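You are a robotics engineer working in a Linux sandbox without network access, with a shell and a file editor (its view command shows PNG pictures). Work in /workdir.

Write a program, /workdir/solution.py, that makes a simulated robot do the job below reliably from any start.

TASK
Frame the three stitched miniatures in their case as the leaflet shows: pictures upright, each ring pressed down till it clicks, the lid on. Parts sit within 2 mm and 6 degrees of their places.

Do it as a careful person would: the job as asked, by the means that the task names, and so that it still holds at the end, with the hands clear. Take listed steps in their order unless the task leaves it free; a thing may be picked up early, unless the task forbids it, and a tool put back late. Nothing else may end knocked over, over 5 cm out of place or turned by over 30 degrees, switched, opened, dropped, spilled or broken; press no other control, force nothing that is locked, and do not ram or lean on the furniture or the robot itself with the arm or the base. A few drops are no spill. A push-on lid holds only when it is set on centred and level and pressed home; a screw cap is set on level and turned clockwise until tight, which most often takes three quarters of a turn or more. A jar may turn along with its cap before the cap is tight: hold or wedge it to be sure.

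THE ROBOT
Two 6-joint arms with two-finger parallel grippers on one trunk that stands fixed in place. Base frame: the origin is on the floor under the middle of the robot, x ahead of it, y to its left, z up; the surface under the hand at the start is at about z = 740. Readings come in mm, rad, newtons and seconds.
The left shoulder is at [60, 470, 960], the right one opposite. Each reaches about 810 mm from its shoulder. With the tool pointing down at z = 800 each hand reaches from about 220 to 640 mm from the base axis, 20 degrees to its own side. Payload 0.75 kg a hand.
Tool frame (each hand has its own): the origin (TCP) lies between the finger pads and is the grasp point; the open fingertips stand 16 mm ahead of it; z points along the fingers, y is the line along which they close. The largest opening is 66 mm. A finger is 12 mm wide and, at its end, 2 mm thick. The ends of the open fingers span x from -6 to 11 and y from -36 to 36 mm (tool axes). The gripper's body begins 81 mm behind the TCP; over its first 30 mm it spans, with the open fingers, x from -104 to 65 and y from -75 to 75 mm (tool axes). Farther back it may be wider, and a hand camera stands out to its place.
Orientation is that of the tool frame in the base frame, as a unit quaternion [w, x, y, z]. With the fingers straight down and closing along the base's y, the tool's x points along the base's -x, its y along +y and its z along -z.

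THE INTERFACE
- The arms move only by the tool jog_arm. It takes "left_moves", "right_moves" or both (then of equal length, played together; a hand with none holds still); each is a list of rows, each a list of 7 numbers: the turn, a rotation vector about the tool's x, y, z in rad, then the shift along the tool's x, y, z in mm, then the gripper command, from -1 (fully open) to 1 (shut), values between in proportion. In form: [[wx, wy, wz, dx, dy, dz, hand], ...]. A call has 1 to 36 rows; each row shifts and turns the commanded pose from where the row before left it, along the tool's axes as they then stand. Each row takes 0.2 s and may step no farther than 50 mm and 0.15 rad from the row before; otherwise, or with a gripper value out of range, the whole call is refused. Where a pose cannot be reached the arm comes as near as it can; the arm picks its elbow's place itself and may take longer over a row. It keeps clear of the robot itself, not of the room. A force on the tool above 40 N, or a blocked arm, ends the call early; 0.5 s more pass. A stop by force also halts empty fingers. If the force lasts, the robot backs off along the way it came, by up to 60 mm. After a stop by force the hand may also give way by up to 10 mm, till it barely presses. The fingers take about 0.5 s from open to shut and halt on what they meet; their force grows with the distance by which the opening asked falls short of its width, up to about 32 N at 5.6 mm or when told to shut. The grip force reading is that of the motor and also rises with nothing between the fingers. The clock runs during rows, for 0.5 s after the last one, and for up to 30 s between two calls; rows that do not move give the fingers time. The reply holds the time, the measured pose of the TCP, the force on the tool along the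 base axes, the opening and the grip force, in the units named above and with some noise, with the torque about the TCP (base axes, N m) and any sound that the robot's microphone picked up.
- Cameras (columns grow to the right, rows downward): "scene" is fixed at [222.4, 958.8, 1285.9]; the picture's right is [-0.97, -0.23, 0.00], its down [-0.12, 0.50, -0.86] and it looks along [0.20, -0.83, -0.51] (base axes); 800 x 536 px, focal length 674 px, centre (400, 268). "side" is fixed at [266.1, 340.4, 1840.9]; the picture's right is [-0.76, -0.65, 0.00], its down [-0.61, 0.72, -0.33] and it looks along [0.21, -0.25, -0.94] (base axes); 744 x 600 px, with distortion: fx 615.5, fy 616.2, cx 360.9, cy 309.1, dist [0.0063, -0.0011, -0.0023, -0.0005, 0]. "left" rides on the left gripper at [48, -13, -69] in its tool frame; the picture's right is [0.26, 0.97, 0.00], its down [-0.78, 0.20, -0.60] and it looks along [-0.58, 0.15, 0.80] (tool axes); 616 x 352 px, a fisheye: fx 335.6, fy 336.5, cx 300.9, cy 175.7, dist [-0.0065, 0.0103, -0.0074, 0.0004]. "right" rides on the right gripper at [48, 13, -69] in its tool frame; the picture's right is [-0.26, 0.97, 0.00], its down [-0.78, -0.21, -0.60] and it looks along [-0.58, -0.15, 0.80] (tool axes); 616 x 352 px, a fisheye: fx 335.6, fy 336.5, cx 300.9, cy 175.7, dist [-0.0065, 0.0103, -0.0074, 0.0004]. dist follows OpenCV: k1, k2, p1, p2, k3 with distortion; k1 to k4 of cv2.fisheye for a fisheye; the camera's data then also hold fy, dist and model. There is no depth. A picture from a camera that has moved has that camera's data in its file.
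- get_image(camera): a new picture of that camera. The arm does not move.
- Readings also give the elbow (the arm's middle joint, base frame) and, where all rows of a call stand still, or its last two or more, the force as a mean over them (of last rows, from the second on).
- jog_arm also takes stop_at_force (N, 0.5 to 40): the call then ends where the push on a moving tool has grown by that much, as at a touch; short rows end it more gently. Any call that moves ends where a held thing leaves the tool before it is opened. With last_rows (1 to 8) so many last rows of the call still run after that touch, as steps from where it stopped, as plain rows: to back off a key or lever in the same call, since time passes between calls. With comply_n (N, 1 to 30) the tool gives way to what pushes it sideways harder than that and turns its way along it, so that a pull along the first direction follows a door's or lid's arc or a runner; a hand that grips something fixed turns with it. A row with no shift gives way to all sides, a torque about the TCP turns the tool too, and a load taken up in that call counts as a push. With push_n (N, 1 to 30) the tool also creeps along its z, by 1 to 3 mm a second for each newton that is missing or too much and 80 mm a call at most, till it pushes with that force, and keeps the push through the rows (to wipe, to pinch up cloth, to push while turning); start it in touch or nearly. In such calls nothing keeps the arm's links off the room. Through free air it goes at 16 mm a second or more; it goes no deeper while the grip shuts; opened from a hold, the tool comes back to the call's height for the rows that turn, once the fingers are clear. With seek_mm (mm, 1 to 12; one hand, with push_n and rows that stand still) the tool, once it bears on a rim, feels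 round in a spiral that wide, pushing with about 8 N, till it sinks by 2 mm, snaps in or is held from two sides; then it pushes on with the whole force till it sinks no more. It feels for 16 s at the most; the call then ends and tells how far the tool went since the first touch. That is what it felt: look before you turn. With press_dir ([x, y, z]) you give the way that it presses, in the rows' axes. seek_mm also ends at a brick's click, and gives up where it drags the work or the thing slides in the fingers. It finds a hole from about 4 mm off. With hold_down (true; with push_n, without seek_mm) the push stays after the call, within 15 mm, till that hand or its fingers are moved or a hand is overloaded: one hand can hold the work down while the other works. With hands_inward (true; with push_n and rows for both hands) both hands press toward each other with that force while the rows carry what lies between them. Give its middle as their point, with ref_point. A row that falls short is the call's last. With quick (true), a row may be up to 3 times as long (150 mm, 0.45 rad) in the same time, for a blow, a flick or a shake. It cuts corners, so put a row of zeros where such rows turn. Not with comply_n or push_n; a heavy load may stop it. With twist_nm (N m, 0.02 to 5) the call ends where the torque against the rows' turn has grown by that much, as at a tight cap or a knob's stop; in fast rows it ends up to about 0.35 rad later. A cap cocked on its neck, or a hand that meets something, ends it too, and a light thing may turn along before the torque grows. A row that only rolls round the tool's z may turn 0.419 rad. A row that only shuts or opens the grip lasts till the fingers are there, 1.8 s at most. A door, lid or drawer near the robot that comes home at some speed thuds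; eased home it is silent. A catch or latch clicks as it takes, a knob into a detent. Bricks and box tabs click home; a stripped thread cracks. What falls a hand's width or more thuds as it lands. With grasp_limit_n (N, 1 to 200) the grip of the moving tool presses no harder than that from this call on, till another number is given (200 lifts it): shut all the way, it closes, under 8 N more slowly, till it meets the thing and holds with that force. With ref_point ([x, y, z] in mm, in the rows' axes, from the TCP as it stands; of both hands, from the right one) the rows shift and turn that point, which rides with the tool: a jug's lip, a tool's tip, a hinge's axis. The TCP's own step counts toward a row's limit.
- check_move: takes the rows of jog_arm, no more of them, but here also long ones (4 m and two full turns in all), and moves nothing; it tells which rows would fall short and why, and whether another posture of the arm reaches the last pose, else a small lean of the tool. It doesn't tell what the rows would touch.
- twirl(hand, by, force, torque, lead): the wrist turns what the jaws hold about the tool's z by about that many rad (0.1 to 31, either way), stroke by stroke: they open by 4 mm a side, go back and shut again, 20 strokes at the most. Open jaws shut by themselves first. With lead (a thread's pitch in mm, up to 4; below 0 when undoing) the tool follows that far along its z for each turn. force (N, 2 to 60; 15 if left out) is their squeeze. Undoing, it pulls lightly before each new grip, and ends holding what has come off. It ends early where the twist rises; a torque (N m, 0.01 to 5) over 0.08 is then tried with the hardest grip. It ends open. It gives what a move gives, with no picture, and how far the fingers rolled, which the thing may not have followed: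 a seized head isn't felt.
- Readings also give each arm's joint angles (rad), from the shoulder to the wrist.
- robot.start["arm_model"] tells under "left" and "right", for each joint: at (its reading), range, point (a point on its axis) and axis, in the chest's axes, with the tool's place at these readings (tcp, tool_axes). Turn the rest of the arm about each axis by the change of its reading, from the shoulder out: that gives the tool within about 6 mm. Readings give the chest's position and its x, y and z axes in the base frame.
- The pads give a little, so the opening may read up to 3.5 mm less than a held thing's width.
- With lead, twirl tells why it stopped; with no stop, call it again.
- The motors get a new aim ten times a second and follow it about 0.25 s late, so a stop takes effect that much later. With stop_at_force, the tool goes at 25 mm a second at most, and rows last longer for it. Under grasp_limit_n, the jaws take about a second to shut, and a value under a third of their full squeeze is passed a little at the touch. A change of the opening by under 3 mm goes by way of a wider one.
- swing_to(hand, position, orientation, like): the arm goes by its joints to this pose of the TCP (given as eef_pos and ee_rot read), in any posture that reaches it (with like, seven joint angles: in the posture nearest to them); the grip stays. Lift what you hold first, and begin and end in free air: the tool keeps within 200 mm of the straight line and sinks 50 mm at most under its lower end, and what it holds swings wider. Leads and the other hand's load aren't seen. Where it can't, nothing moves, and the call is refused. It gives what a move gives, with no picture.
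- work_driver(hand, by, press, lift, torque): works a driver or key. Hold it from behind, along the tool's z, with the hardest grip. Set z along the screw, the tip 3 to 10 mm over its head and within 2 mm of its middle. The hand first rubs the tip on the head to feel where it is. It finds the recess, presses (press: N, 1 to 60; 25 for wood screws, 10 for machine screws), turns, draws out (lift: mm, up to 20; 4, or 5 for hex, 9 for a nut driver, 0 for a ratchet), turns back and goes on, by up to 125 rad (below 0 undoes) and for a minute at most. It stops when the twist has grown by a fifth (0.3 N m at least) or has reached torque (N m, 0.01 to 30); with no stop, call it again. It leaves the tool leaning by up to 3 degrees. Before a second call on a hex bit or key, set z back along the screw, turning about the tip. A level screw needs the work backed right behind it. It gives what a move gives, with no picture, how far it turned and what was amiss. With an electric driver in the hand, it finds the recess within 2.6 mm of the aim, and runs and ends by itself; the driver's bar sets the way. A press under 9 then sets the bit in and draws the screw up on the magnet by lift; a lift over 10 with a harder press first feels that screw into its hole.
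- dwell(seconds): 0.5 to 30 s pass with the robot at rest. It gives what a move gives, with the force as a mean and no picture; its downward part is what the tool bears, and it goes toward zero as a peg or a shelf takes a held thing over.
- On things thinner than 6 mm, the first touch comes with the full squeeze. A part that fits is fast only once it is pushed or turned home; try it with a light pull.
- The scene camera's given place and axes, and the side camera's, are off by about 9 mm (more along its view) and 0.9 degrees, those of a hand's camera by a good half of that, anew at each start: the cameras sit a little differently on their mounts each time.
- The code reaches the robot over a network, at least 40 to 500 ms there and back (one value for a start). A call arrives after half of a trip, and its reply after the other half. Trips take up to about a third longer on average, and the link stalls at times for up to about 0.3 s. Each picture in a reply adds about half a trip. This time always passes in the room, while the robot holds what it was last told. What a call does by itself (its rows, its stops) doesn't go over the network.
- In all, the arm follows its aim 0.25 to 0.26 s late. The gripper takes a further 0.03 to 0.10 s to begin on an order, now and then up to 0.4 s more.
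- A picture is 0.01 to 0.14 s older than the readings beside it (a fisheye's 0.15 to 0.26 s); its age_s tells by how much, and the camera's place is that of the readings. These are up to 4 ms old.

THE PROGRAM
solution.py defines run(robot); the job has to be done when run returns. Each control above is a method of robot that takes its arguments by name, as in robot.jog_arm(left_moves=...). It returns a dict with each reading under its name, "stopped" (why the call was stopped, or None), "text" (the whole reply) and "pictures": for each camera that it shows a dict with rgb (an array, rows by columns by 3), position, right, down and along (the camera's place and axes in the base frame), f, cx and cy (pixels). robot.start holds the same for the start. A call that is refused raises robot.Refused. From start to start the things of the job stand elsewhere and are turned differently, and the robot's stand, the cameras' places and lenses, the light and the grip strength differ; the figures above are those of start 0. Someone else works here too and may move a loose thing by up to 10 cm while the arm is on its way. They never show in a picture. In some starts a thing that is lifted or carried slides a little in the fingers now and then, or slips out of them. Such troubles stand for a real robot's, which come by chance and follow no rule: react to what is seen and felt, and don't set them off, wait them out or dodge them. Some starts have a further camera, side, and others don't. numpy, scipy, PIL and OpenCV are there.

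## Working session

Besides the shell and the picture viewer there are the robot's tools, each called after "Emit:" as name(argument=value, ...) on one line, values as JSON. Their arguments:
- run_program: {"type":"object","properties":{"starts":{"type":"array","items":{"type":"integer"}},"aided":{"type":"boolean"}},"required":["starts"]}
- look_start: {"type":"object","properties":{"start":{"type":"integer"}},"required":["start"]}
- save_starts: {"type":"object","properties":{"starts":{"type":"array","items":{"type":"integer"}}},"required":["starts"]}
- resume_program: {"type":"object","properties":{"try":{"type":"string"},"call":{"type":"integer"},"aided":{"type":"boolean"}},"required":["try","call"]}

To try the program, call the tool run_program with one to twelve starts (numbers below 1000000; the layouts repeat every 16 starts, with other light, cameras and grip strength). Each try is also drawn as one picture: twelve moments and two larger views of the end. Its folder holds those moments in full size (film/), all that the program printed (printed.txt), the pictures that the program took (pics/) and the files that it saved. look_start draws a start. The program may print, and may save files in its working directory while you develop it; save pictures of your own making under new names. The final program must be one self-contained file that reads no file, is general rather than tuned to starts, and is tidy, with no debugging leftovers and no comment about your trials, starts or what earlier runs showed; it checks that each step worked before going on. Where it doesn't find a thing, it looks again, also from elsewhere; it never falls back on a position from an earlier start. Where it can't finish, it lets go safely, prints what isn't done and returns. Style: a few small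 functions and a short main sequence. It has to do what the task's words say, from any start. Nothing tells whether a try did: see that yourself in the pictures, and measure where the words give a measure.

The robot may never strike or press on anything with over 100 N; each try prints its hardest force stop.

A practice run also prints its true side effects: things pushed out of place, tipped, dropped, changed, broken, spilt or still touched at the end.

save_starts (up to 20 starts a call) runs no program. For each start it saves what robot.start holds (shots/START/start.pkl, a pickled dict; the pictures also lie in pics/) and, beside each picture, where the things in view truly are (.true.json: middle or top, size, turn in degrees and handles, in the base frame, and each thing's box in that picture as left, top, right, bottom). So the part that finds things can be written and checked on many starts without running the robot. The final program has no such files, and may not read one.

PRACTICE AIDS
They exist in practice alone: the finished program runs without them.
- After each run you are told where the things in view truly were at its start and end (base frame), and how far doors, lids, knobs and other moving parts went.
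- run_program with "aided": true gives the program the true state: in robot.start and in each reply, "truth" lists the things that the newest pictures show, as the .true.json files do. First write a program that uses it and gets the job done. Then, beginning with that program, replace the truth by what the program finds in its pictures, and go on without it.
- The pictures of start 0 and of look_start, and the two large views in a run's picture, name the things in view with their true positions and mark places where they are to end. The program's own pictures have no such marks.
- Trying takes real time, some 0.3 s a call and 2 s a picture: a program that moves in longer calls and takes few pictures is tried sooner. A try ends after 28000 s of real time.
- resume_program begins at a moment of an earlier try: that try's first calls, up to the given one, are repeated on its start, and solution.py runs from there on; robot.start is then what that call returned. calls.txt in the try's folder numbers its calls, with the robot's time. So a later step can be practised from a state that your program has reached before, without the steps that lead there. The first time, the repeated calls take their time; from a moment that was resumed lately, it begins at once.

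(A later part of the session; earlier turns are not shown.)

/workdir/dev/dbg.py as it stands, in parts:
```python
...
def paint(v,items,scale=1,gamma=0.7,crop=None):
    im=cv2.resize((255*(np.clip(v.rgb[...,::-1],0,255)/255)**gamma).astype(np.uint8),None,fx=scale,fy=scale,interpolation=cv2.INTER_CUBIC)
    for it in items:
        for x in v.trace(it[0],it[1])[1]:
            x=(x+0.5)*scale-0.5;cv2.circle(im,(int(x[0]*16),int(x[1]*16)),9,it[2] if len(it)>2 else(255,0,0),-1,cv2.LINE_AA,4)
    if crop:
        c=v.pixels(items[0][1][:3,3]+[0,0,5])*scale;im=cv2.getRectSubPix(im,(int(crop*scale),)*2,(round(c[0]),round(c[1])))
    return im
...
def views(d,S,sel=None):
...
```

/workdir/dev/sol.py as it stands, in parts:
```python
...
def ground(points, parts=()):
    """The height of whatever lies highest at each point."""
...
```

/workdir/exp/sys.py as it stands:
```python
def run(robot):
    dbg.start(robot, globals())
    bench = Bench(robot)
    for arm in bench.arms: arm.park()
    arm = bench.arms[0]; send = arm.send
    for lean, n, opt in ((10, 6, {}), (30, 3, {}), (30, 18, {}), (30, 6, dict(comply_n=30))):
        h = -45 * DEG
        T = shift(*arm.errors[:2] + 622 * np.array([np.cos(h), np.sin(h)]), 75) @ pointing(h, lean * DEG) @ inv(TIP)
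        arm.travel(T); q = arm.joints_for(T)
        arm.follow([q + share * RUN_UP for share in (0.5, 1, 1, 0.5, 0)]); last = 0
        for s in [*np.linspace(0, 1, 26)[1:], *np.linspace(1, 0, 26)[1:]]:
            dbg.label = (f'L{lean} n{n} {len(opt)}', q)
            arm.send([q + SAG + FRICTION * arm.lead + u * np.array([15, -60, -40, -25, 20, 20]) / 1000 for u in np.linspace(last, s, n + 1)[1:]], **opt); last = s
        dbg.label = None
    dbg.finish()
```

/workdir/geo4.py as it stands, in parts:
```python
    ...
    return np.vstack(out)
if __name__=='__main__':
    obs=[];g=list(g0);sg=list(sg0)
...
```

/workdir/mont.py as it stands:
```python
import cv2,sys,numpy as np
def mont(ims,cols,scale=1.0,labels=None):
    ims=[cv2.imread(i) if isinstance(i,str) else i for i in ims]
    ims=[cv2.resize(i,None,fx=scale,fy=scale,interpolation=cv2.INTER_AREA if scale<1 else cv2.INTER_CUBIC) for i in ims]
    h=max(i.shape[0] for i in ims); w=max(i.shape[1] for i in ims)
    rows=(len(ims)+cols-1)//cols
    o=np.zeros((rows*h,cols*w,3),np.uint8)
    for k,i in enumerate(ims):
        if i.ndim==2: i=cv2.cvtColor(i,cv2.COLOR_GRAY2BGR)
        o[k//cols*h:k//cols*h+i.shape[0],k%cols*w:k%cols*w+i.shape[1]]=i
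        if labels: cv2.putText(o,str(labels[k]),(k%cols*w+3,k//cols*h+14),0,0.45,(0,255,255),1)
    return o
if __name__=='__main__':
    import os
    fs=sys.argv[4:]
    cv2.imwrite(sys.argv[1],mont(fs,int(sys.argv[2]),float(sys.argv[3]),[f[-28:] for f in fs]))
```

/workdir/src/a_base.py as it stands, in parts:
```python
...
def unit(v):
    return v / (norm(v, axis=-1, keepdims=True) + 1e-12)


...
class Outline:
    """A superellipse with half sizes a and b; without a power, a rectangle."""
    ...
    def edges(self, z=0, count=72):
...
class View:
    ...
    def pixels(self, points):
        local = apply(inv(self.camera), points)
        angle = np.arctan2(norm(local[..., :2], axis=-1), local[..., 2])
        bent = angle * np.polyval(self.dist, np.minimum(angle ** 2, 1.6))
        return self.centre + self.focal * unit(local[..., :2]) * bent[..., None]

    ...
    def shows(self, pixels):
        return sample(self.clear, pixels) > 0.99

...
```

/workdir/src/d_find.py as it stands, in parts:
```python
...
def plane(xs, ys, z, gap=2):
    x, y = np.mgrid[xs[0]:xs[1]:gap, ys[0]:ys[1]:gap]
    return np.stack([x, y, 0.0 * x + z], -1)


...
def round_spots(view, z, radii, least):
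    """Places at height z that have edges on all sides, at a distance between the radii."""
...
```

```bash
cd /workdir; cat src/f_work.py src/z_main.py; cat hdr.py; cat build.py
```

```text
# ---------------------------------------------------------------- handling a part

SHOULDER = np.eye(6)[1]


def sight(arm, view, part, guesses, reach, sunk=False):
    """Fits a part that is close to the hand; it may have swivelled between the fingertips."""
    model, tip = part.upper_edges if sunk else part.edges, arm.tool @ TIP
    for angles in ((0, -5, 5), range(-24, 25, 6)):
        swivelled = [tip @ turn(y=angle * DEG) @ inv(tip) @ at for at in guesses for angle in angles]
        fit = view.find(model, swivelled, (5, 5, 3, 4, 4, 4), reach, len(angles))
        if fit.score > 0.7:
            break
    dbg.draw(view, model, fit, part.name)  #DBG
    dbg.tag("sight", part.name, guesses[0], fit.pose, fit.score)  #DBG
    dbg.sc = fit.score  #DBG
    if fit.score < part.least_score:
        raise Setback("it is not where it should be")
    part.pose = fit.pose
    return fit.pose


def sight_flat(view, part, case):
    """Corrects the pose of a part that should lie flat in the case. Tells whether it may do so."""
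    level, centred = (shift(*at[:2, 3], part.home[2, 3]) @ turn(z=yaw_of(part.pose)) for at in (part.pose, part.home))
    fit = view.find(part.upper_edges, [case @ level, case @ centred], (1, 1, 0.05, 0.05, 0.05, 1), 4)
    dbg.draw(view, part.upper_edges, fit, part.name)  #DBG
    dbg.flat = (fit.score, fit.length, inv(case) @ fit.pose)  #DBG
    part.pose = inv(case) @ fit.pose if fit.score > 0.5 else level
    return fit.score > 0.35 or fit.length < 45


def sight_case(bench, view):
    """The case's pose in a view."""
    model = partial(filled_case_edges, bench.placed())
    fit = view.find(model, [np.eye(4)], (2.5, 2.5, 1.2, 0.5, 0.5, 0.7), 20)
    dbg.draw(view, model, fit, "case")  #DBG
    dbg.tag("case", fit.pose, fit.score)  #DBG
    dbg.case, dbg.flat = (fit.score, fit.pose), ()  #DBG
    if fit.score < 0.4:
        raise Setback("the case is not where it was")
    return fit.pose


def pick(plan, part):
    """Takes hold of a part, checking its place in the fingers before they close."""
    arm, width = plan.arm, span(part, plan.grip)

    def close_enough(slack=1, axes=3):
        miss = (inv(part.pose) @ arm.tool @ TIP - plan.grip @ TIP)[:3, 3]
        return all(abs(miss / [1.3, 1.3, 0.6 + 0.1 * (part.height - 8)])[:axes] < slack)
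    part.grips_tried.append(part.pose @ plan.grip)
    arm.anchor()
    arm.opening = min(max(width + 13, 40), 66)
    arm.travel(part.pose @ plan.grip @ shift(z=-32))
    sight(arm, arm.look(), part, [part.pose], 24)
    dbg.log("pre", dbg.sc, part.pose, dbg.true(part.name))  #DBG
    arm.settle(shift(z=15) @ part.pose @ plan.grip, partial(close_enough, 2, 2))
    sight(arm, arm.look(), part, [part.pose], 10)
    dbg.log("over", dbg.sc, part.pose, (inv(part.pose) @ arm.tool @ TIP - plan.grip @ TIP)[:3, 3])  #DBG
    for slack in (1.5, 1.5, 2, 2.5):
        arm.settle(part.pose @ plan.grip, close_enough)
        sight(arm, arm.look(), part, [part.pose], 10)
        dbg.log("at", dbg.sc, part.pose, (inv(part.pose) @ arm.tool @ TIP - plan.grip @ TIP)[:3, 3])  #DBG
        if close_enough(slack):
            break
    else:
        raise Setback("the fingers do not get round it")
    arm.grip(0)
    held = inv(arm.tool) @ part.pose
    dbg.log("width", arm.width, width, dbg.r[arm.side + "_gripper_force"])  #DBG
    if abs(arm.width + 1.5 - width) > 5:
        let_go(arm)
        raise Setback("the fingers missed it")
    arm.move(shift(z=15) @ arm.tool, pace=8)
    part.pose = arm.tool @ held
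    sight(arm, arm.look(), part, [part.pose], 16)
    dbg.log("held", dbg.sc, plan.grip @ inv(arm.tool) @ part.pose, arm.width)  #DBG


def carry(bench, arm, part, goal):
    """Takes a held part to a pose, no higher than what lies on the way demands."""
    held = inv(arm.tool) @ part.pose
    load = np.vstack([BODY, apply(held, part.underside()), apply(held, part.underside(10))])
    for height in range(10, 130, 6):
        ends = [shift(z=max(0, height - at[2, 3])) @ at @ inv(held) for at in (part.pose, goal)]
        tools = np.array([arm.true_pose(q, arm.errors) for q in arm.between(*ends, 10)])
        if clearance(tools, load, bench.others(part)).min() > 11.5:
            break
    try:
        arm.move(*ends, goal @ inv(held), pace=20)
    finally:
        part.pose = arm.tool @ held


def let_go(arm):
    """Eases off, opens the fingers and draws them up."""
    arm.lead = np.zeros(6)
    arm.follow([inverse(arm.read)])
    arm.grip(arm.width + 12)
    arm.move(shift(z=8) @ arm.tool, shift(z=8) @ arm.tool @ shift(z=-22), pace=8)
    arm.grip(66)


def set_down(bench, arm, part, goal):
    carry(bench, arm, part, shift(z=12) @ goal)
    with suppress(Setback):
        sight(arm, arm.look(), part, [part.pose], 16)
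    arm.move(shift(z=-2) @ goal @ inv(part.pose) @ arm.tool, pace=4)
    part.pose = goal
    let_go(arm)


class Seating:
    """Brings a held part home, going by pictures that show both."""

    def __init__(self, bench, plan, part):
        self.bench, self.arm, self.part, self.home = bench, plan.arm, part, plan.goal
        self.held, self.goal = inv(plan.arm.tool) @ part.pose, plan.goal

    def measure(self):
        arm, part, view = self.arm, self.part, self.arm.look()
        sunk = self.miss()[2] < part.depth
        self.held = inv(arm.tool) @ sight(arm, view, part, [arm.tool @ self.held], 16, sunk)
        view = view.without(part.bodies())
        case = sight_case(self.bench, view)
        if part.base and not sight_flat(view, part.base, case) and self.miss()[2] > part.depth + 1.5:
            part.base.done = False
            raise Setback(f"the {part.base.name} does not lie ready for it")
        self.goal = case @ (part.base.offset() if part.base else np.eye(4)) @ self.home
        dbg.log("  M", sys._getframe(1).f_code.co_name, dbg.sc, np.r_[self.miss()[:3], self.miss()[3:] / DEG], "p%.1f" % apply(inv(self.held), [[x, y * arm.width / 2, 16.35] for x in (-0.5, 10.5) for y in (-1, 1)])[:, 2].min(), "F", np.array(arm.force), "case", *dbg.case, *dbg.flat, dbg.true(part.name))  #DBG

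    def miss(self):
        """The part's shift and turn from its home."""
        at = self.arm.tool @ self.held
        return np.r_[(at - self.goal)[:3, 3], vector_of(at @ inv(self.goal))[3:]]

    def is_in(self):
        """Whether it has sunk on all sides, or has begun to sink and is free to drop."""
        aside, up, depth = norm(self.miss()[:2]), self.miss()[2], self.part.depth
        rim = self.part.outline.edges(0)
        offsets = apply(inv(self.goal) @ self.arm.tool @ self.held, rim[:, :3]) - rim[:, :3]
        high = offsets[:, 2] > 0.8 * depth
        if not high.any():
            return aside < 2.5
        if self.part.kind == "back":
            overhang = (offsets * np.cross(rim[:, 3:], [0, 0, 1])).sum(1)
            return aside < 1.5 and up < depth + 0.5 and overhang[high].max() < 0.3
        return aside < 0.4 and up < 0.8 * depth and offsets[:, 2].max() < depth

    def line_up(self):
        """Holds it just over its home, so that lowering the shoulder alone takes it in."""
        arm = self.arm
        for slack in (0.45, 0.6, 0.9):
            entry = shift(z=self.part.depth) @ self.goal
            if arm.strain(entry @ inv(self.held), STEADY_BEND) > 4:
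                raise Setback("it has slipped in the fingers")
            hover = arm.true_pose(arm.joints_for(entry @ inv(self.held)) - 0.007 * SHOULDER, arm.errors)
            fall = (hover @ self.held - entry)[:3, 3]

            def close_enough(more=0):
                miss = self.miss()[:3] - [0, 0, self.part.depth]
                return norm(miss - fall * miss[2] / fall[2]) < slack + more and 0.7 - more < miss[2] < 8 + more
            arm.settle(hover, close_enough)
            self.measure()
            if close_enough(0.3):
                break
        if not close_enough(3):
            raise Setback("it does not get over its home")
        return 0.007 * SHOULDER * (self.miss()[2] - self.part.depth + 0.5) / fall[2]

    def enter(self):
        """Lowers it lightly; where it catches on the rim, slides it toward the middle."""
        arm, down = self.arm, self.line_up()
        arm.lead *= SHOULDER
        arm.follow(inverse(arm.read) + np.outer([0.3, 0.6, 1], down))
        arm.nudge(self.held, np.outer([0.5, 1], [0, 0, -2, 0]))
        self.measure()
        for _ in range(4):
            if self.is_in():
                break
            x, y, _, _, _, yaw = -self.miss()
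            way, shares = unit(np.array([x, y])), np.linspace(0, 1, 17)[1:]
            arm.nudge(self.held, np.outer(shares, [x + 0.7 * way[0], y + 0.7 * way[1], -0.7, yaw])
                      + np.outer(np.sin(4 * np.pi * shares), [-0.8 * way[1], 0.8 * way[0], 0, 0]))
            self.measure()
        return self.is_in()

    def press(self):
        """Lowers it the rest of the way, and presses a ring or the lid home."""
        arm, part = self.arm, self.part
        force = 25 if part.has_to_click else 12 if part.kind == "lid" else 0
        arm.nudge(self.held, np.outer(np.linspace(0.2, 1, 5), [0, 0, -self.miss()[2], 0]))
        dbg.log("  home", self.miss()[:3], np.array(arm.force))  #DBG
        for _ in range(12 if force else 0):
            if arm.snaps or arm.force[2] > force:
                break
            arm.nudge(self.held, [[0.7, 0, -0.5, 0], [0, 0.7, -1, 0], [-0.7, 0, -1.5, 0], [0, -0.7, -2, 0], [0, 0, -2, 0]])
            dbg.log("  press", self.miss()[:3], np.array(arm.force))  #DBG
        self.measure()  #DBG


def seat(bench, plan, part):
    """Takes a held part to its home, works it in and lets go."""
    arm, arm.snaps = plan.arm, 0
    carry(bench, arm, part, shift(z=part.depth + 12) @ plan.goal)
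    seating = Seating(bench, plan, part)
    try:
        seating.measure()
        if not any(seating.enter() for _ in range(3)):
            raise Setback("it does not go in")
        seating.press()
    finally:
        part.pose = arm.tool @ seating.held
        if arm.snaps and part.has_to_click:
            part.join()
    let_go(arm)


def lies_right(bench, arm, view, part):
    """Whether a view shows a part flat in its home and turned the right way."""
    home = part.nearest_home()
    sight(arm, view, part, [part.pose, home], 12, True)
    case = sight_case(bench, view.without(part.bodies()))
    part.pose = inv(case) @ part.pose
    miss = inv(home) @ part.pose
    dbg.log("RELEASED", part.name, dbg.sc, miss, "hi", part.highest(miss), dbg.true(part.name))  #DBG
    if norm(miss[:2, 3]) > 3 or not -3 < part.highest(miss) < 1.3 + part.height / 13:
        return False
    seen = sight_flat(view, part, case)
    miss = inv(home) @ part.pose
    dbg.log("   FLAT", *dbg.flat[:2], miss)  #DBG
    return seen and norm(miss[:2, 3]) < 1.8 and abs(yaw_of(miss)) < 3.2 * DEG


def is_home(bench, part):
    """Whether two views out of three, from different sides, show that a part lies right."""
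    spot, votes = part.home[:3, 3], []
    for roll in (0, 70, -70) if norm(part.pose[:3, 3] - spot) < 8 and not part.has_to_click else ():
        if votes not in ([True] * 2, [False] * 2):
            votes.append(lies_right(bench, bench.nearest_arm(spot), bench.close_view(spot, part, roll=roll), part))
    return sum(votes) >= 2


def advance(bench, part):
    """Takes a part to its home, or to a stopover on the way. Tells whether it is home."""
    bench.find(part)
    if is_home(bench, part):
        return True
    plan = choose_plan(bench, part)
    arm = bench.use(plan.arm)
    pick(plan, part)
    if not BASE.holds(plan.goal[:3, 3]):
        set_down(bench, arm, part, plan.goal)
        part.grips_tried.clear()
        return False
    seat(bench, plan, part)
    return lies_right(bench, arm, arm.look(), part) and not part.has_to_click


def recover(bench, part):
    """Lays aside what a hand still holds, frees the hands and looks after the case."""
    for arm in bench.arms:
        with suppress(Setback):
            if arm.opening == 0 and arm.width > 8:
                grip, stops = inv(part.pose) @ arm.tool, np.array([*stopovers(bench, part), part.home])
                costs = arm.strain(stops @ grip, STEADY_BEND) + 0.02 * np.arange(len(stops))
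                costs += np.maximum(11 - clearance(stops @ grip, BODY, bench.others(part)), 0)
                set_down(bench, arm, part, stops[costs.argmin()])
        with suppress(Setback):
            if arm.opening == 0 or (arm.tool @ TIP)[2, 3] < 65 and arm.opening < 66:
                let_go(arm)
    with suppress(Setback):
        bench.follow_case()


def put_in(bench, part):
    """Tries till a part is seen to be home, and so is what it rests on."""
    part.done, troubles = False, ["it does not lie right"]
    for _ in range(12):
        if part.base and not part.base.done:
            put_in(bench, part.base)
        try:
            part.done = advance(bench, part)
        except Setback as setback:
            dbg.log("SETBACK", setback)  #DBG
            troubles.append(str(setback))
            recover(bench, part)
        if part.done:
            return
        if troubles.count(NOT_SEEN) == 3:
            break
    raise Setback(f"{part.name}: {troubles[-1]}")


def run(robot):
    dbg.start(robot, globals())  #DBG
    bench = Bench(robot)
    try:
        for arm in bench.arms:
            arm.park()
        for arm in bench.arms:
            calibrate(arm)
        bench.search(bench.parts, (0, -5000, 0))
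        *contents, lid = bench.parts
        for part in contents:
            put_in(bench, part)
        for ring in contents[-3:-1]:    # a last look at the frames that were closed earlier
            put_in(bench, ring)
        put_in(bench, lid)
        print("The three miniatures are framed and the lid is on.")
    except Setback as setback:
        print(f"Stopped ({setback}). Not in place:", ", ".join(part.name for part in bench.parts if not part.done))
    for arm in bench.arms:
        with suppress(Setback):
            arm.park()
    dbg.finish()  #DBG
import sys; sys.path[:0]=['dev']
import sol as S
from sol import *
from dbg import *
import sys,glob
src=''.join(open(f).read() for f in sorted(glob.glob('/workdir/src/*.py')))
dev=src.replace('\nDEG =','\nimport sys; sys.path.insert(0,"/workdir/dev")\nfrom dbg import dbg\nDEG =',1)
open('/workdir/dev/sol.py','w').write(dev)
a=sys.argv[1:]
if a==['final']: out=''.join(l for l in src.splitlines(True) if '#DBG' not in l)
elif a==['lib']: out=None
else: out=dev+''.join('\n\n'+open(f).read() for f in a)
compile(out or dev,'s','exec')
if out: open('/workdir/solution.py','w').write(out)
import subprocess; subprocess.run(['python3','/workdir/lint.py','/workdir/solution.py' if out else '/workdir/dev/sol.py'])
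```

```bash
cd /workdir; for s in 92 86; do echo == $s; grep -n -E "DROPPED|SETBACK|FAILED" runs/027_start$s/log.txt | cut -c1-140; cat runs/027_start$s/printed.txt | tail -5; done; cat dev/dbg.py
```

```text
== 92
105: 289  233 c108 v38 DROPPED oval back 12 20
106: 289  233 c108 v38 SETBACK dropped
139: 456  346 c145 v48 DROPPED oval back 0 10
140: 456  346 c145 v48 SETBACK dropped
165: 574  442 c193 v56 SETBACK the fingers do not get round it
213: 703  542 c248 v72 DROPPED round back 4 13
214: 703  542 c248 v72 SETBACK dropped
247: 792  634 c288 v82 DROPPED round back 6 11
248: 792  634 c288 v82 SETBACK dropped
317: 977  802 c368 v105 DROPPED square back 14 17
318: 977  802 c368 v105 SETBACK dropped
337:1028  860 c393 v111 DROPPED square back 7 14
338:1028  860 c393 v111 SETBACK dropped
389:1171  991 c464 v128 DROPPED posy 6 11
390:1171  991 c464 v128 SETBACK dropped
420:1374 1091 c492 v137 DROPPED posy 2 8
421:1374 1091 c492 v137 SETBACK dropped
486:1671 1252 c556 v158 DROPPED moon 3 29
487:1671 1252 c556 v158 SETBACK dropped
517:1875 1355 c585 v167 DROPPED moon 21 27
518:1875 1355 c585 v167 SETBACK dropped
582:2199 1539 c660 v188 DROPPED sampler 9 19
583:2199 1539 c660 v188 SETBACK dropped
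614:2328 1621 c690 v198 DROPPED sampler 5 12
615:2328 1621 c690 v198 SETBACK dropped
671:2488 1737 c747 v217 DROPPED oval ring 16 21
672:2488 1737 c747 v217 SETBACK dropped
702:2625 1822 c776 v226 DROPPED oval ring 0 8
703:2625 1822 c776 v226 SETBACK dropped
756:2798 1935 c835 v243 DROPPED round ring 13 17
757:2798 1935 c835 v243 SETBACK dropped
808:3225 2244 c945 v283 SETBACK it is not to be seen lying face up
847:3519 2540 c1054 v320 SETBACK it is not to be seen lying face up
886:3806 2830 c1163 v357 SETBACK it is not to be seen lying face up
908:3851 2880 c1188 v364 DROPPED square ring 17 23
909:3851 2880 c1188 v364 SETBACK dropped
937:3916 2945 c1218 v372 DROPPED square ring 1 36
938:3916 2945 c1218 v372 SETBACK dropped
1006:4128 3156 c1327 v396 DROPPED round ring 18 19
1007:4128 3156 c1327 v396 SETBACK dropped
1058:4406 3407 c1429 v436 SETBACK it is not to be seen lying face up
1097:4732 3700 c1538 v473 SETBACK it is not to be seen lying face up
1136:5000 3996 c1647 v510 SETBACK it is not to be seen lying face up
1155:5048 4031 c1663 v516 DROPPED lid 11 18
1156:5048 4031 c1663 v516 SETBACK dropped
1211:5530 4202 c1738 v535 SETBACK it has slipped in the fingers
1221:5569 4235 c1751 v539 SETBACK it is not where it should be
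1236:5601 4265 c1766 v544 SETBACK it is not where it should be
1253:5638 4302 c1786 v549 SETBACK the fingers missed it
1262:5656 4318 c1792 v552 SETBACK it is not where it should be
1277:5691 4352 c1807 v557 SETBACK it is not where it should be
1292:5732 4385 c1823 v562 SETBACK it is not where it should be
1312:5770 4420 c1841 v568 SETBACK stopped in row 1 (right hand): the held thing left the tool; the commanded pose is now the measured one
1332:5814 4456 c1860 v575 SETBACK the case is not where it was
FAILED round ring: it is not to be seen lying face up
FAILED round ring: it is not to be seen lying face up
The three miniatures are framed and the lid is on.
== 86
102: 267  209 c99 v37 DROPPED oval back 10 16
103: 267  209 c99 v37 SETBACK dropped
133: 434  318 c134 v46 DROPPED oval back 3 13
134: 434  318 c134 v46 SETBACK dropped
202: 700  509 c216 v68 DROPPED round back 1 25
203: 700  509 c216 v68 SETBACK dropped
222: 752  566 c239 v74 DROPPED round back 18 26
223: 752  566 c239 v74 SETBACK dropped
287: 924  729 c316 v95 DROPPED square back 4 11
288: 924  729 c316 v95 SETBACK dropped
318:1026  829 c353 v104 DROPPED square back 0 17
319:1026  829 c353 v104 SETBACK dropped
396:1340 1016 c431 v130 DROPPED posy 7 13
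397:1340 1016 c431 v130 SETBACK dropped
427:1553 1116 c459 v139 DROPPED posy 2 9
428:1553 1116 c459 v139 SETBACK dropped
437:1585 1152 c471 v142 SETBACK it is not where it should be
485:1700 1258 c522 v158 DROPPED moon 11 20
486:1700 1258 c522 v158 SETBACK dropped
516:1914 1355 c548 v167 DROPPED moon 6 12
517:1914 1355 c548 v167 SETBACK dropped
574:2232 1544 c621 v185 DROPPED sampler 15 24
575:2232 1544 c621 v185 SETBACK dropped
594:2304 1597 c650 v191 DROPPED sampler 4 15
595:2304 1597 c650 v191 SETBACK dropped
643:2455 1706 c707 v207 DROPPED oval ring 11 24
644:2455 1706 c707 v207 SETBACK dropped
664:2567 1771 c723 v213 SETBACK it is not where it should be
715:2985 2040 c818 v253 SETBACK it is not to be seen lying face up
754:3357 2347 c927 v290 SETBACK it is not to be seen lying face up
793:3649 2639 c1036 v327 SETBACK it is not to be seen lying face up
812:3686 2674 c1052 v333 DROPPED round ring 18 19
813:3686 2674 c1052 v333 SETBACK dropped
841:3747 2730 c1081 v341 DROPPED round ring 0 9
842:3747 2730 c1081 v341 SETBACK dropped
895:3847 2823 c1136 v358 DROPPED square ring 11 25
896:3847 2823 c1136 v358 SETBACK dropped
915:3891 2872 c1162 v364 DROPPED square ring 14 18
916:3891 2872 c1162 v364 SETBACK dropped
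989:4272 3225 c1310 v412 SETBACK it is not to be seen lying face up
1028:4587 3517 c1419 v449 SETBACK it is not to be seen lying face up
1067:4867 3810 c1528 v486 SETBACK it is not to be seen lying face up
1094:4924 3856 c1550 v495 DROPPED lid 7 23
1095:4924 3856 c1550 v495 SETBACK dropped
FAILED oval ring: it is not to be seen lying face up
FAILED oval ring: it is not to be seen lying face up
The three miniatures are framed and the lid is on.
import numpy as np, cv2, pickle, sys, os, time
sys.path.insert(0,'/workdir')
from mont import mont
from scipy.spatial.transform import Rotation
cv2.setNumThreads(1)
np.set_printoptions(precision=2,suppress=True,linewidth=250)
def paint(v,items,scale=1,gamma=0.7,crop=None):
    im=cv2.resize((255*(np.clip(v.rgb[...,::-1],0,255)/255)**gamma).astype(np.uint8),None,fx=scale,fy=scale,interpolation=cv2.INTER_CUBIC)
    for it in items:
        for x in v.trace(it[0],it[1])[1]:
            x=(x+0.5)*scale-0.5;cv2.circle(im,(int(x[0]*16),int(x[1]*16)),9,it[2] if len(it)>2 else(255,0,0),-1,cv2.LINE_AA,4)
    if crop:
        c=v.pixels(items[0][1][:3,3]+[0,0,5])*scale;im=cv2.getRectSubPix(im,(int(crop*scale),)*2,(round(c[0]),round(c[1])))
    return im
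def fmt(x):
    if isinstance(x,np.ndarray) and x.shape==(4,4): x=np.r_[x[:3,3],Rotation.from_matrix(x[:3,:3]).as_euler('XYZ',degrees=True)]
    if isinstance(x,np.ndarray): return '['+' '.join('%.1f'%v for v in x.ravel())+']'
    return '%.2f'%x if isinstance(x,(float,np.floating)) else str(x)
def short(n): return n.replace(' frame','').replace(' miniature','').replace('case lid','lid')
class Dbg:
    f=None;truth={}
    def start(s,robot,g):
        s.f=open('log.txt','w');s.views=[];s.t0=time.time();s.T=0;s.g=g;os.makedirs('o',exist_ok=True);s.truth={};s.seen(robot.start);s.im=None;s.vf=open('views.pkl','wb');s.calls=0;s.jf=open('joints.pkl','wb')
        gi=robot.get_image
        def get_image(**k):
            r=gi(**k);s.seen(r);s.pic=r['pictures'][k['camera']];s.calls+=1;return r
        try: robot.get_image=get_image
        except Exception as e: print(e)
    def seen(s,r):
        for t in r.get('truth') or []: s.truth[short(t['name'])]=t
    def true(s,n):
        if n not in s.truth: return ''
        t=s.truth[n];c=s.truth['miniature case']['centre'];return 'TRUE'+fmt(np.r_[np.subtract(t['centre'],[c[0],c[1],748.6+t['size'][2]/2]),t['tilt'],(t['yaw']+270)%360-180])
    def log(s,*a):
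        if s.f: print('%4d %4d c%d v%d'%(time.time()-s.t0,s.T,s.calls,len(s.views)-1),*map(fmt,a),file=s.f,flush=True)
    def reply(s,arm,r):
        s.T=r['time_s'];s.calls+=1;s.r=r;n=[l for l in r['text'].split('\n') if l and not l.startswith(('stops so far','left_','right_','chest','time','left joints','right joints'))]
        if n: s.log('NOTE',*n)
        I=s.g['inverse'];pickle.dump(dict(c=s.calls,t=s.T,side=arm.side,aim=I(arm.aim),read=I(arm.read),q=np.array(r[arm.side+'_joint angles'] if arm.side+'_joint angles' in r else r[arm.side+'_joint_angles']),F=r[arm.side+'_force'],M=r[arm.side+'_torque'],w=arm.width,lead=arm.lead,trim=arm.trim,course=arm.course,fn=sys._getframe(3).f_code.co_name,tag=getattr(s,'label',None)),s.jf);s.jf.flush()
    def view(s,arm,v):
        v.id=len(s.views);s.views.append(1);s.im=None
        p=dict(s.pic);p['rgb']=cv2.imencode('.png',p['rgb'])[1]
        pickle.dump(dict(id=v.id,side=arm.side,pic=p,camera=v.camera,tool=arm.tool,width=arm.width,truth=dict(s.truth),white=getattr(v,'white',0)),s.vf);s.vf.flush()
    def tag(s,*t):
        if s.f: pickle.dump(dict(id=len(s.views)-1,tag=t),s.vf);s.vf.flush()
    def draw(s,v,model,fit,txt=''):
        if not s.f: return
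        if s.im is None: s.im=paint(v,[],1.5);s.k=0
        col=[(255,0,0),(0,255,0),(0,0,255),(255,0,255)][s.k%4];s.k+=1
        for x in v.trace(model,fit.pose)[1]:
            x=(x+0.5)*1.5-0.5;cv2.circle(s.im,(int(x[0]*16),int(x[1]*16)),9,col,-1,cv2.LINE_AA,4)
        cv2.putText(s.im,'v%d %s %.2f'%(v.id,txt,fit.score),(5,540-18*s.k),0,0.55,(0,255,255),1);cv2.imwrite('o/%03d.jpg'%v.id,s.im)
    def save(s,bench,name,**extra):
        if not s.f: return
        os.makedirs('ck',exist_ok=True)
        pickle.dump(dict(arms=[{k:v for k,v in a.__dict__.items() if k!='robot'} for a in bench.arms],parts=[{k:v for k,v in p.__dict__.items() if k in('pose','done')} for p in bench.parts],truth=s.truth,extra=extra),open('ck/%d.pkl'%s.calls,'wb'));s.log('CK',name)
    def restore(s,bench,run,call):
        d=pickle.load(open(f'/workdir/runs/{run}/ck/{call}.pkl','rb'))
        for a,x in zip(bench.arms+bench.parts,d['arms']+d['parts']): a.__dict__.update(x)
        s.truth={**d['truth'],**s.truth};return d['extra']
    def hook(s,*a): pass
    def finish(s): s.log('END cpu',time.process_time())
dbg=Dbg()
def views(d,S,sel=None):
    out={}
    with open(d+'/views.pkl','rb') as f:
        while 1:
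            try: x=pickle.load(f)
            except Exception: break
            if 'tag' in x: out[x['id']]['tags'].append(x['tag'])
            else: out[x['id']]=x;x['tags']=[]
    for x in out.values():
        if sel is None or (x['id'] in sel if not isinstance(sel,str) else any(t[0]==sel for t in x['tags'])):
            p=dict(x['pic']);p['rgb']=cv2.imdecode(p['rgb'],1)
            v=S.View(p,x['camera']).without(S.apply(x['tool'],b) for b in S.finger_bodies(x['width']));v.x=x;v.id=x['id'];v.white=x['white'];yield v

def joints(d):
    out=[]
    with open(d+'/joints.pkl','rb') as f:
        while 1:
            try: out.append(pickle.load(f))
            except Exception: return out
def plot(series,w=400,h=260,title='',xr=None,yr=None):
    im=np.full((h,w,3),255,np.uint8);X=np.concatenate([s[0] for s in series]);Y=np.concatenate([s[1] for s in series])
    x0,x1=xr or (X.min(),X.max());y0,y1=yr or (Y.min(),Y.max())
    for k,(x,y) in enumerate(series):
        p=np.c_[10+(np.array(x)-x0)/(x1-x0+1e-9)*(w-20),h-10-(np.array(y)-y0)/(y1-y0+1e-9)*(h-30)].round().astype(np.int32);c=[(200,0,0),(0,0,220),(0,150,0),(150,0,150),(0,140,200),(0,0,0)][k%6]
        cv2.polylines(im,[p],False,c,1,cv2.LINE_AA);[cv2.circle(im,tuple(map(int,q)),2,c,-1) for q in p]
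    cv2.putText(im,'%s x%.0f..%.0f y%.0f..%.0f'%(title,x0,x1,y0,y1),(3,13),0,0.42,(0,0,0),1);cv2.rectangle(im,(0,0),(w,h),(160,160,160));return im
```

```bash
cd /workdir; sed -n 756,810p runs/027_start92/log.txt | grep -v " gap " | cut -c1-260; echo; sed -n 1006,1058p runs/027_start92/log.txt | grep -v " gap " | cut -c1-260; echo ; sed -n 643,716p runs/027_start86/log.txt | grep -v " gap " | cut -c1-260
```

```text
2798 1935 c835 v243 DROPPED round ring 13 17
2798 1935 c835 v243 SETBACK dropped
2812 1945 c841 v244 CASE 0.64 [-0.3 0.3 0.3 -0.2 0.2 -0.0]
2817 1950 c843 v245 refind 0.39 [-4.8 -7.3 48.2 -7.1 -10.0 59.3] TRUE[42.0 -8.0 16.4 40.0 -128.0]
2818 1950 c843 v245 identify [2.4 -9.4 59.1]
2823 1954 c845 v246 refind 0.26 [-7.5 -7.1 57.9 -16.4 -1.9 59.7] TRUE[42.0 -8.0 16.4 40.0 -128.0]
2824 1954 c845 v246 identify [2.4 -9.4 59.1]
2831 1960 c847 v247 refind 0.41 [2.2 -14.1 46.4 -5.5 -6.2 59.7] TRUE[42.0 -8.0 16.4 40.0 -128.0]
2831 1960 c847 v247 identify [2.4 -9.4 59.1]
2833 1960 c847 v247 FALLEN round ring 0.60 [-0.1 0.1 15.9 0.8 0.3 0.1] TRUE[42.0 -8.0 16.4 40.0 -128.0]
2837 1960 c847 v247 FALLEN round ring 0.56 [-0.1 0.5 16.1 -0.0 -0.5 1.6] TRUE[42.0 -8.0 16.4 40.0 -128.0]
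2839 1960 c847 v247 FALLEN round ring 0.56 [0.7 1.9 18.9 13.1 -4.3 -2.2] TRUE[42.0 -8.0 16.4 40.0 -128.0]
3225 2244 c945 v283 SETBACK it is not to be seen lying face up
3235 2252 c948 v284 CASE 0.65 [-0.4 0.1 0.4 -0.2 0.2 -0.0]

4128 3156 c1327 v396 DROPPED round ring 18 19
4128 3156 c1327 v396 SETBACK dropped
4140 3166 c1333 v397 CASE 0.66 [-0.4 0.6 0.2 -0.1 0.1 -0.0]
4144 3170 c1335 v398 refind 0.43 [-5.2 -9.0 40.7 -10.7 -0.1 60.1] TRUE[43.0 -6.0 16.4 39.0 127.0]
4144 3170 c1335 v398 identify [1.8 -13.2 47.1]
4149 3173 c1337 v399 refind 0.29 [1.0 -4.2 29.4 -10.4 -1.6 59.9] TRUE[43.0 -6.0 16.4 39.0 127.0]
4149 3173 c1337 v399 identify [1.8 -13.2 47.1]
4155 3179 c1339 v400 refind 0.35 [2.5 -8.5 35.1 8.6 4.1 59.6] TRUE[43.0 -6.0 16.4 39.0 127.0]
4155 3179 c1339 v400 identify [1.8 -13.2 47.1]
4156 3179 c1339 v400 FALLEN round ring 0.61 [-0.1 0.1 16.5 -1.6 0.4 0.2] TRUE[43.0 -6.0 16.4 39.0 127.0]
4157 3179 c1339 v400 FALLEN round ring 0.53 [1.1 1.0 16.9 1.7 -6.4 0.7] TRUE[43.0 -6.0 16.4 39.0 127.0]
4158 3179 c1339 v400 FALLEN round ring 0.56 [0.6 0.8 15.3 0.2 -0.1 -0.1] TRUE[43.0 -6.0 16.4 39.0 127.0]
4406 3407 c1429 v436 SETBACK it is not to be seen lying face up

2455 1706 c707 v207 DROPPED oval ring 11 24
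2455 1706 c707 v207 SETBACK dropped
2469 1716 c713 v208 CASE 0.69 [0.4 0.4 1.2 0.0 0.3 0.1]
2476 1721 c715 v209 refind 0.08 [-163.0 -179.3 21.9 0.4 3.0 49.6] TRUE[-149.0 -212.0 -3.6 10.0 -131.0]
2477 1721 c715 v209 identify [-157.9 -176.8 31.6]
2483 1725 c717 v210 refind 0.14 [-158.0 -187.7 32.2 6.7 7.2 52.2] TRUE[-149.0 -212.0 -3.6 10.0 -131.0]
2484 1725 c717 v210 identify [-157.9 -176.8 31.6]
2492 1732 c719 v211 refind 0.16 [-165.6 -178.7 27.2 6.3 -5.6 54.9] TRUE[-149.0 -212.0 -3.6 10.0 -131.0]
2493 1732 c719 v211 identify [-157.9 -176.8 31.6]
2503 1732 c719 v211 FALLEN oval ring 0.31 [-134.1 -171.2 34.8 7.6 -12.3 73.6] TRUE[-149.0 -212.0 -3.6 10.0 -131.0]
2515 1732 c719 v211 FALLEN oval ring 0.74 [-146.9 -214.0 -5.8 -4.9 -7.9 42.9] TRUE[-149.0 -212.0 -3.6 10.0 -131.0]
2530 1732 c719 v211 FALLEN oval ring 0.33 [-138.6 -189.8 -36.6 -40.8 14.9 -118.2] TRUE[-149.0 -212.0 -3.6 10.0 -131.0]
2558 1765 c721 v212 identify [-149.0 -213.5 6.0] oval ring 0.78 square ring 0.48 round ring 0.45 [-146.6 -211.4 -5.4 2.6 -10.2 47.7] TRUE[-149.0 -212.0 -3.6 10.0 -131.0] [2.8 5.2 8.0 -1.9 5.8 8.3]
2559 1765 c721 v212 PLAN oval ring right 3.09 lean 0.00 [-185.0 0.0 -9.0 -0.0 0.0 45.0]
2562 1765 c721 v212 anchored [-1.8 -1.8 1.0 -0.7 3.0 -3.6]
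2567 1771 c723 v213 SETBACK it is not where it should be
2580 1781 c729 v214 CASE 0.72 [0.3 0.2 1.3 0.0 0.3 0.0]
2586 1786 c731 v215 refind 0.08 [-149.4 -205.4 -5.4 2.8 -10.0 49.1] TRUE[-214.0 -164.0 -8.6 0.0 -149.0]
2587 1786 c731 v215 identify [-147.6 -211.7 0.4]
2593 1790 c733 v216 refind 0.08 [-148.2 -205.9 -5.5 0.6 -8.8 50.9] TRUE[-214.0 -164.0 -8.6 0.0 -149.0]
2593 1790 c733 v216 identify [-147.6 -211.7 0.4]
2601 1796 c735 v217 refind 0.07 [-146.9 -210.9 -4.6 2.2 -12.5 48.6] TRUE[-214.0 -164.0 -8.6 0.0 -149.0]
2601 1796 c735 v217 identify [-147.6 -211.7 0.4]
2617 1796 c735 v217 FALLEN oval ring 0.33 [-142.8 -185.7 8.8 -18.7 43.7 33.9] TRUE[-214.0 -164.0 -8.6 0.0 -149.0]
2630 1796 c735 v217 FALLEN oval ring 0.51 [-163.8 -202.3 55.4 -1.6 56.4 75.5] TRUE[-214.0 -164.0 -8.6 0.0 -149.0]
2644 1796 c735 v217 FALLEN oval ring 0.41 [-114.7 -177.9 19.9 -5.8 -12.7 -68.9] TRUE[-214.0 -164.0 -8.6 0.0 -149.0]
2985 2040 c818 v253 SETBACK it is not to be seen lying face up
```

```bash
cd /workdir; cat > t1.py <<'E'
from hdr import *
from mont import mont
ims=[]
for v in views('runs/027_start86',S,range(215,254)):
    p=np.array([-214,-164,-4.]); px=v.pixels(p); ok=v.shows(px[None])[0]
    sp=round_spots(v,6,(17,31),0.6)
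    print(v.id,v.x['side'],px.round(),ok,unit(v.eye-p)[2].round(2),[s[:2] for s in sp if norm(s[:2]-p[:2])<30])
    if ok: ims.append(paint(v,[]))
cv2.imwrite('/tmp/a.jpg',np.vstack([np.hstack(ims[i:i+2]) for i in range(0,len(ims)-1,2)][:3]))
E
python3 t1.py
```

```text
215 right [439.  32.] True 0.89 [array([-212., -173.])]
216 right [305. -60.] False 1.0 []
217 right [414. 168.] True 0.76 [array([-204.5, -167. ])]
218 right [442.  74.] False 0.9 []
219 right [273. -12.] False 0.99 []
220 right [ 472. -117.] False 0.84 []
221 right [ 329. -166.] False 0.88 []
222 right [578.  -6.] False 0.72 []
223 right [ 553. -151.] False 0.67 []
224 right [ 456. -262.] False 0.69 []
225 left [ 99. 192.] False 0.67 []
226 right [ 358. -340.] False 0.73 []
227 left [ 4. 50.] True 0.66 [array([-200., -143.])]
228 right [ 502. -263.] False 0.57 []
229 left [-57. -84.] False 0.54 []
230 left [  6. 183.] False 0.52 []
231 left [-63.  45.] False 0.51 []
232 left [-80. -86.] False 0.47 []
233 left [-91.  63.] False 0.41 []
234 left [-101.  -52.] False 0.41 []
235 left [ -83. -152.] False 0.39 []
236 right [456. 157.] False 0.81 []
237 right [344. -43.] False 0.99 []
238 right [595.  -4.] False 0.69 []
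239 right [ 503. -144.] False 0.76 []
240 right [610. 145.] False 0.58 []
241 right [667.  13.] False 0.52 []
242 right [ 650. -127.] False 0.52 []
243 left [12. 87.] True 0.65 []
244 right [ 659. -229.] False 0.51 []
245 left [  -3. -133.] False 0.61 []
246 right [ 684. -101.] False 0.44 []
247 left [ -52. -344.] False 0.47 []
248 left [-74.  29.] False 0.47 []
249 left [ -46. -172.] False 0.45 []
250 left [   6. -338.] False 0.4 []
251 left [ -84. -160.] False 0.36 []
252 left [  -5. -285.] False 0.35 []
253 left [  94. -366.] False 0.32 []
```

View /tmp/a.jpg

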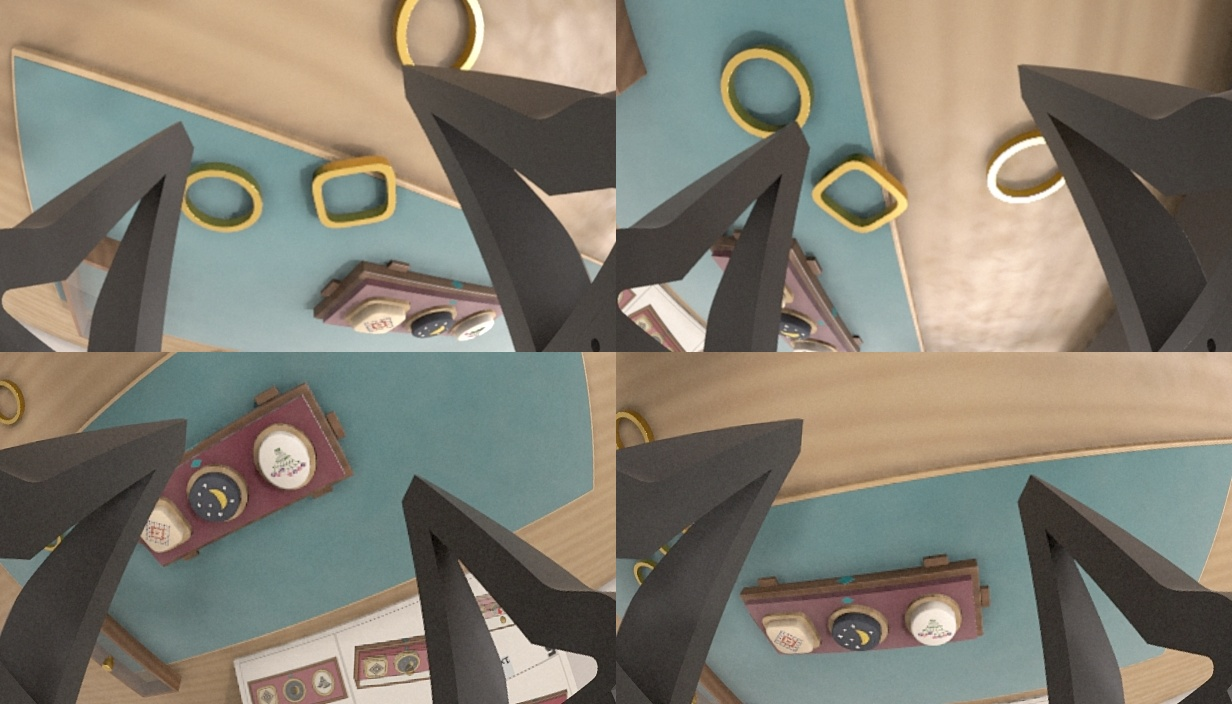

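```bash
cd /workdir; cat tplan.py | head -40; cat > t2.py <<'E'
from hdr import *
grid=plane((-300,260),(-620,620),4,8)
rim=Outline(29,29,2).edges(0,12)[:,:3]
def cover(vs):
    n=np.zeros(grid.shape[:2])
    for v in vs:
        ok=v.shows(v.pixels(grid[...,None,:]+rim)).mean(-1)>0.85
        n+=ok&(unit(v.eye-grid)[...,2]>0.6)
    return n
if __name__=='__main__':
    vs=list(views('runs/027_start86',S,range(218,254)))
    ims=[]
    for part in (vs[:18],vs):
        n=cover(part); im=cv2.applyColorMap((np.minimum(n,4)*63).astype(np.uint8),cv2.COLORMAP_VIRIDIS)
        g=ground(grid); im[(g!=np.roll(g,1,0))|(g!=np.roll(g,1,1))]//=2
        ims.append(cv2.resize(im[::-1,::-1],None,fx=6,fy=6,interpolation=0))
    cv2.imwrite('/tmp/a.jpg',np.vstack(ims))
E
python3 t2.py
```

```text
import sys; sys.path[:0]=['dev']
import sol as S
from sol import *
from dbg import *
import json,os
for s in map(int,sys.argv[1:]):
    T={short(t['name']):t for f in('scene','side','left','right') if os.path.exists(f'shots/{s}/pics/000_{f}.true.json') for t in json.load(open(f'shots/{s}/pics/000_{f}.true.json'))['things']}
    class R: start=pickle.load(open(f'shots/{s}/start.pkl','rb'))
    b=Bench(R);c=np.array(T['miniature case']['centre']);o=[];t0=time.time()
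    for a in b.arms: a.errors[:2]=a.shoulder[:2,3]-c[:2]
    for p in b.parts:
        t=T[p.name];p.pose=resting_poses(p,np.array(t['centre'])-c,[])[0]@turn(z=(t['yaw']+90)*DEG)
    for p in b.parts:
        w=p.name[:2]+p.kind[0]+':'
        for k in range(4):
            try: pl=choose_plan(b,p)
            except Setback: w+='XXX';break
            if pl.cost>4.5:
                t=p.pose@pl.grip;B=apply(t,BODY);c2=B[:,2]-ground(B,b.others(p));print('  ',s,p.name,fmt(p.pose),'dist',fmt(np.array([a.bearing(p.pose[:3,3])[1] for a in b.arms])),'q',pl.arm.joints_for(t),'crowd',crowding(t[None],span(p,pl.grip),b.others(p)),'body',c2.min().round(),BODY[c2.argmin()],'lid',fmt(b.parts[-1].pose))
            w+='%s%d(%.1f|%.1f,%.1f)'%(pl.arm.side[0].upper(),np.degrees(np.arcsin(-pl.grip[2,0])).round(),pl.cost,pl.arm.joints_for(p.pose@pl.grip)[2],pl.arm.joints_for(pl.goal@pl.grip)[2]);p.pose=pl.goal
            if BASE.holds(pl.goal[:3,3]): break
            w+='@%d,%d>'%tuple(pl.goal[:2,3])
        p.pose=p.home;p.done=True;o.append(w)
    print(s,*o,'%.0fs'%(time.time()-t0))
if os.environ.get('V'): print(c,[(n,t['centre'],t['yaw']) for n,t in T.items()])
```

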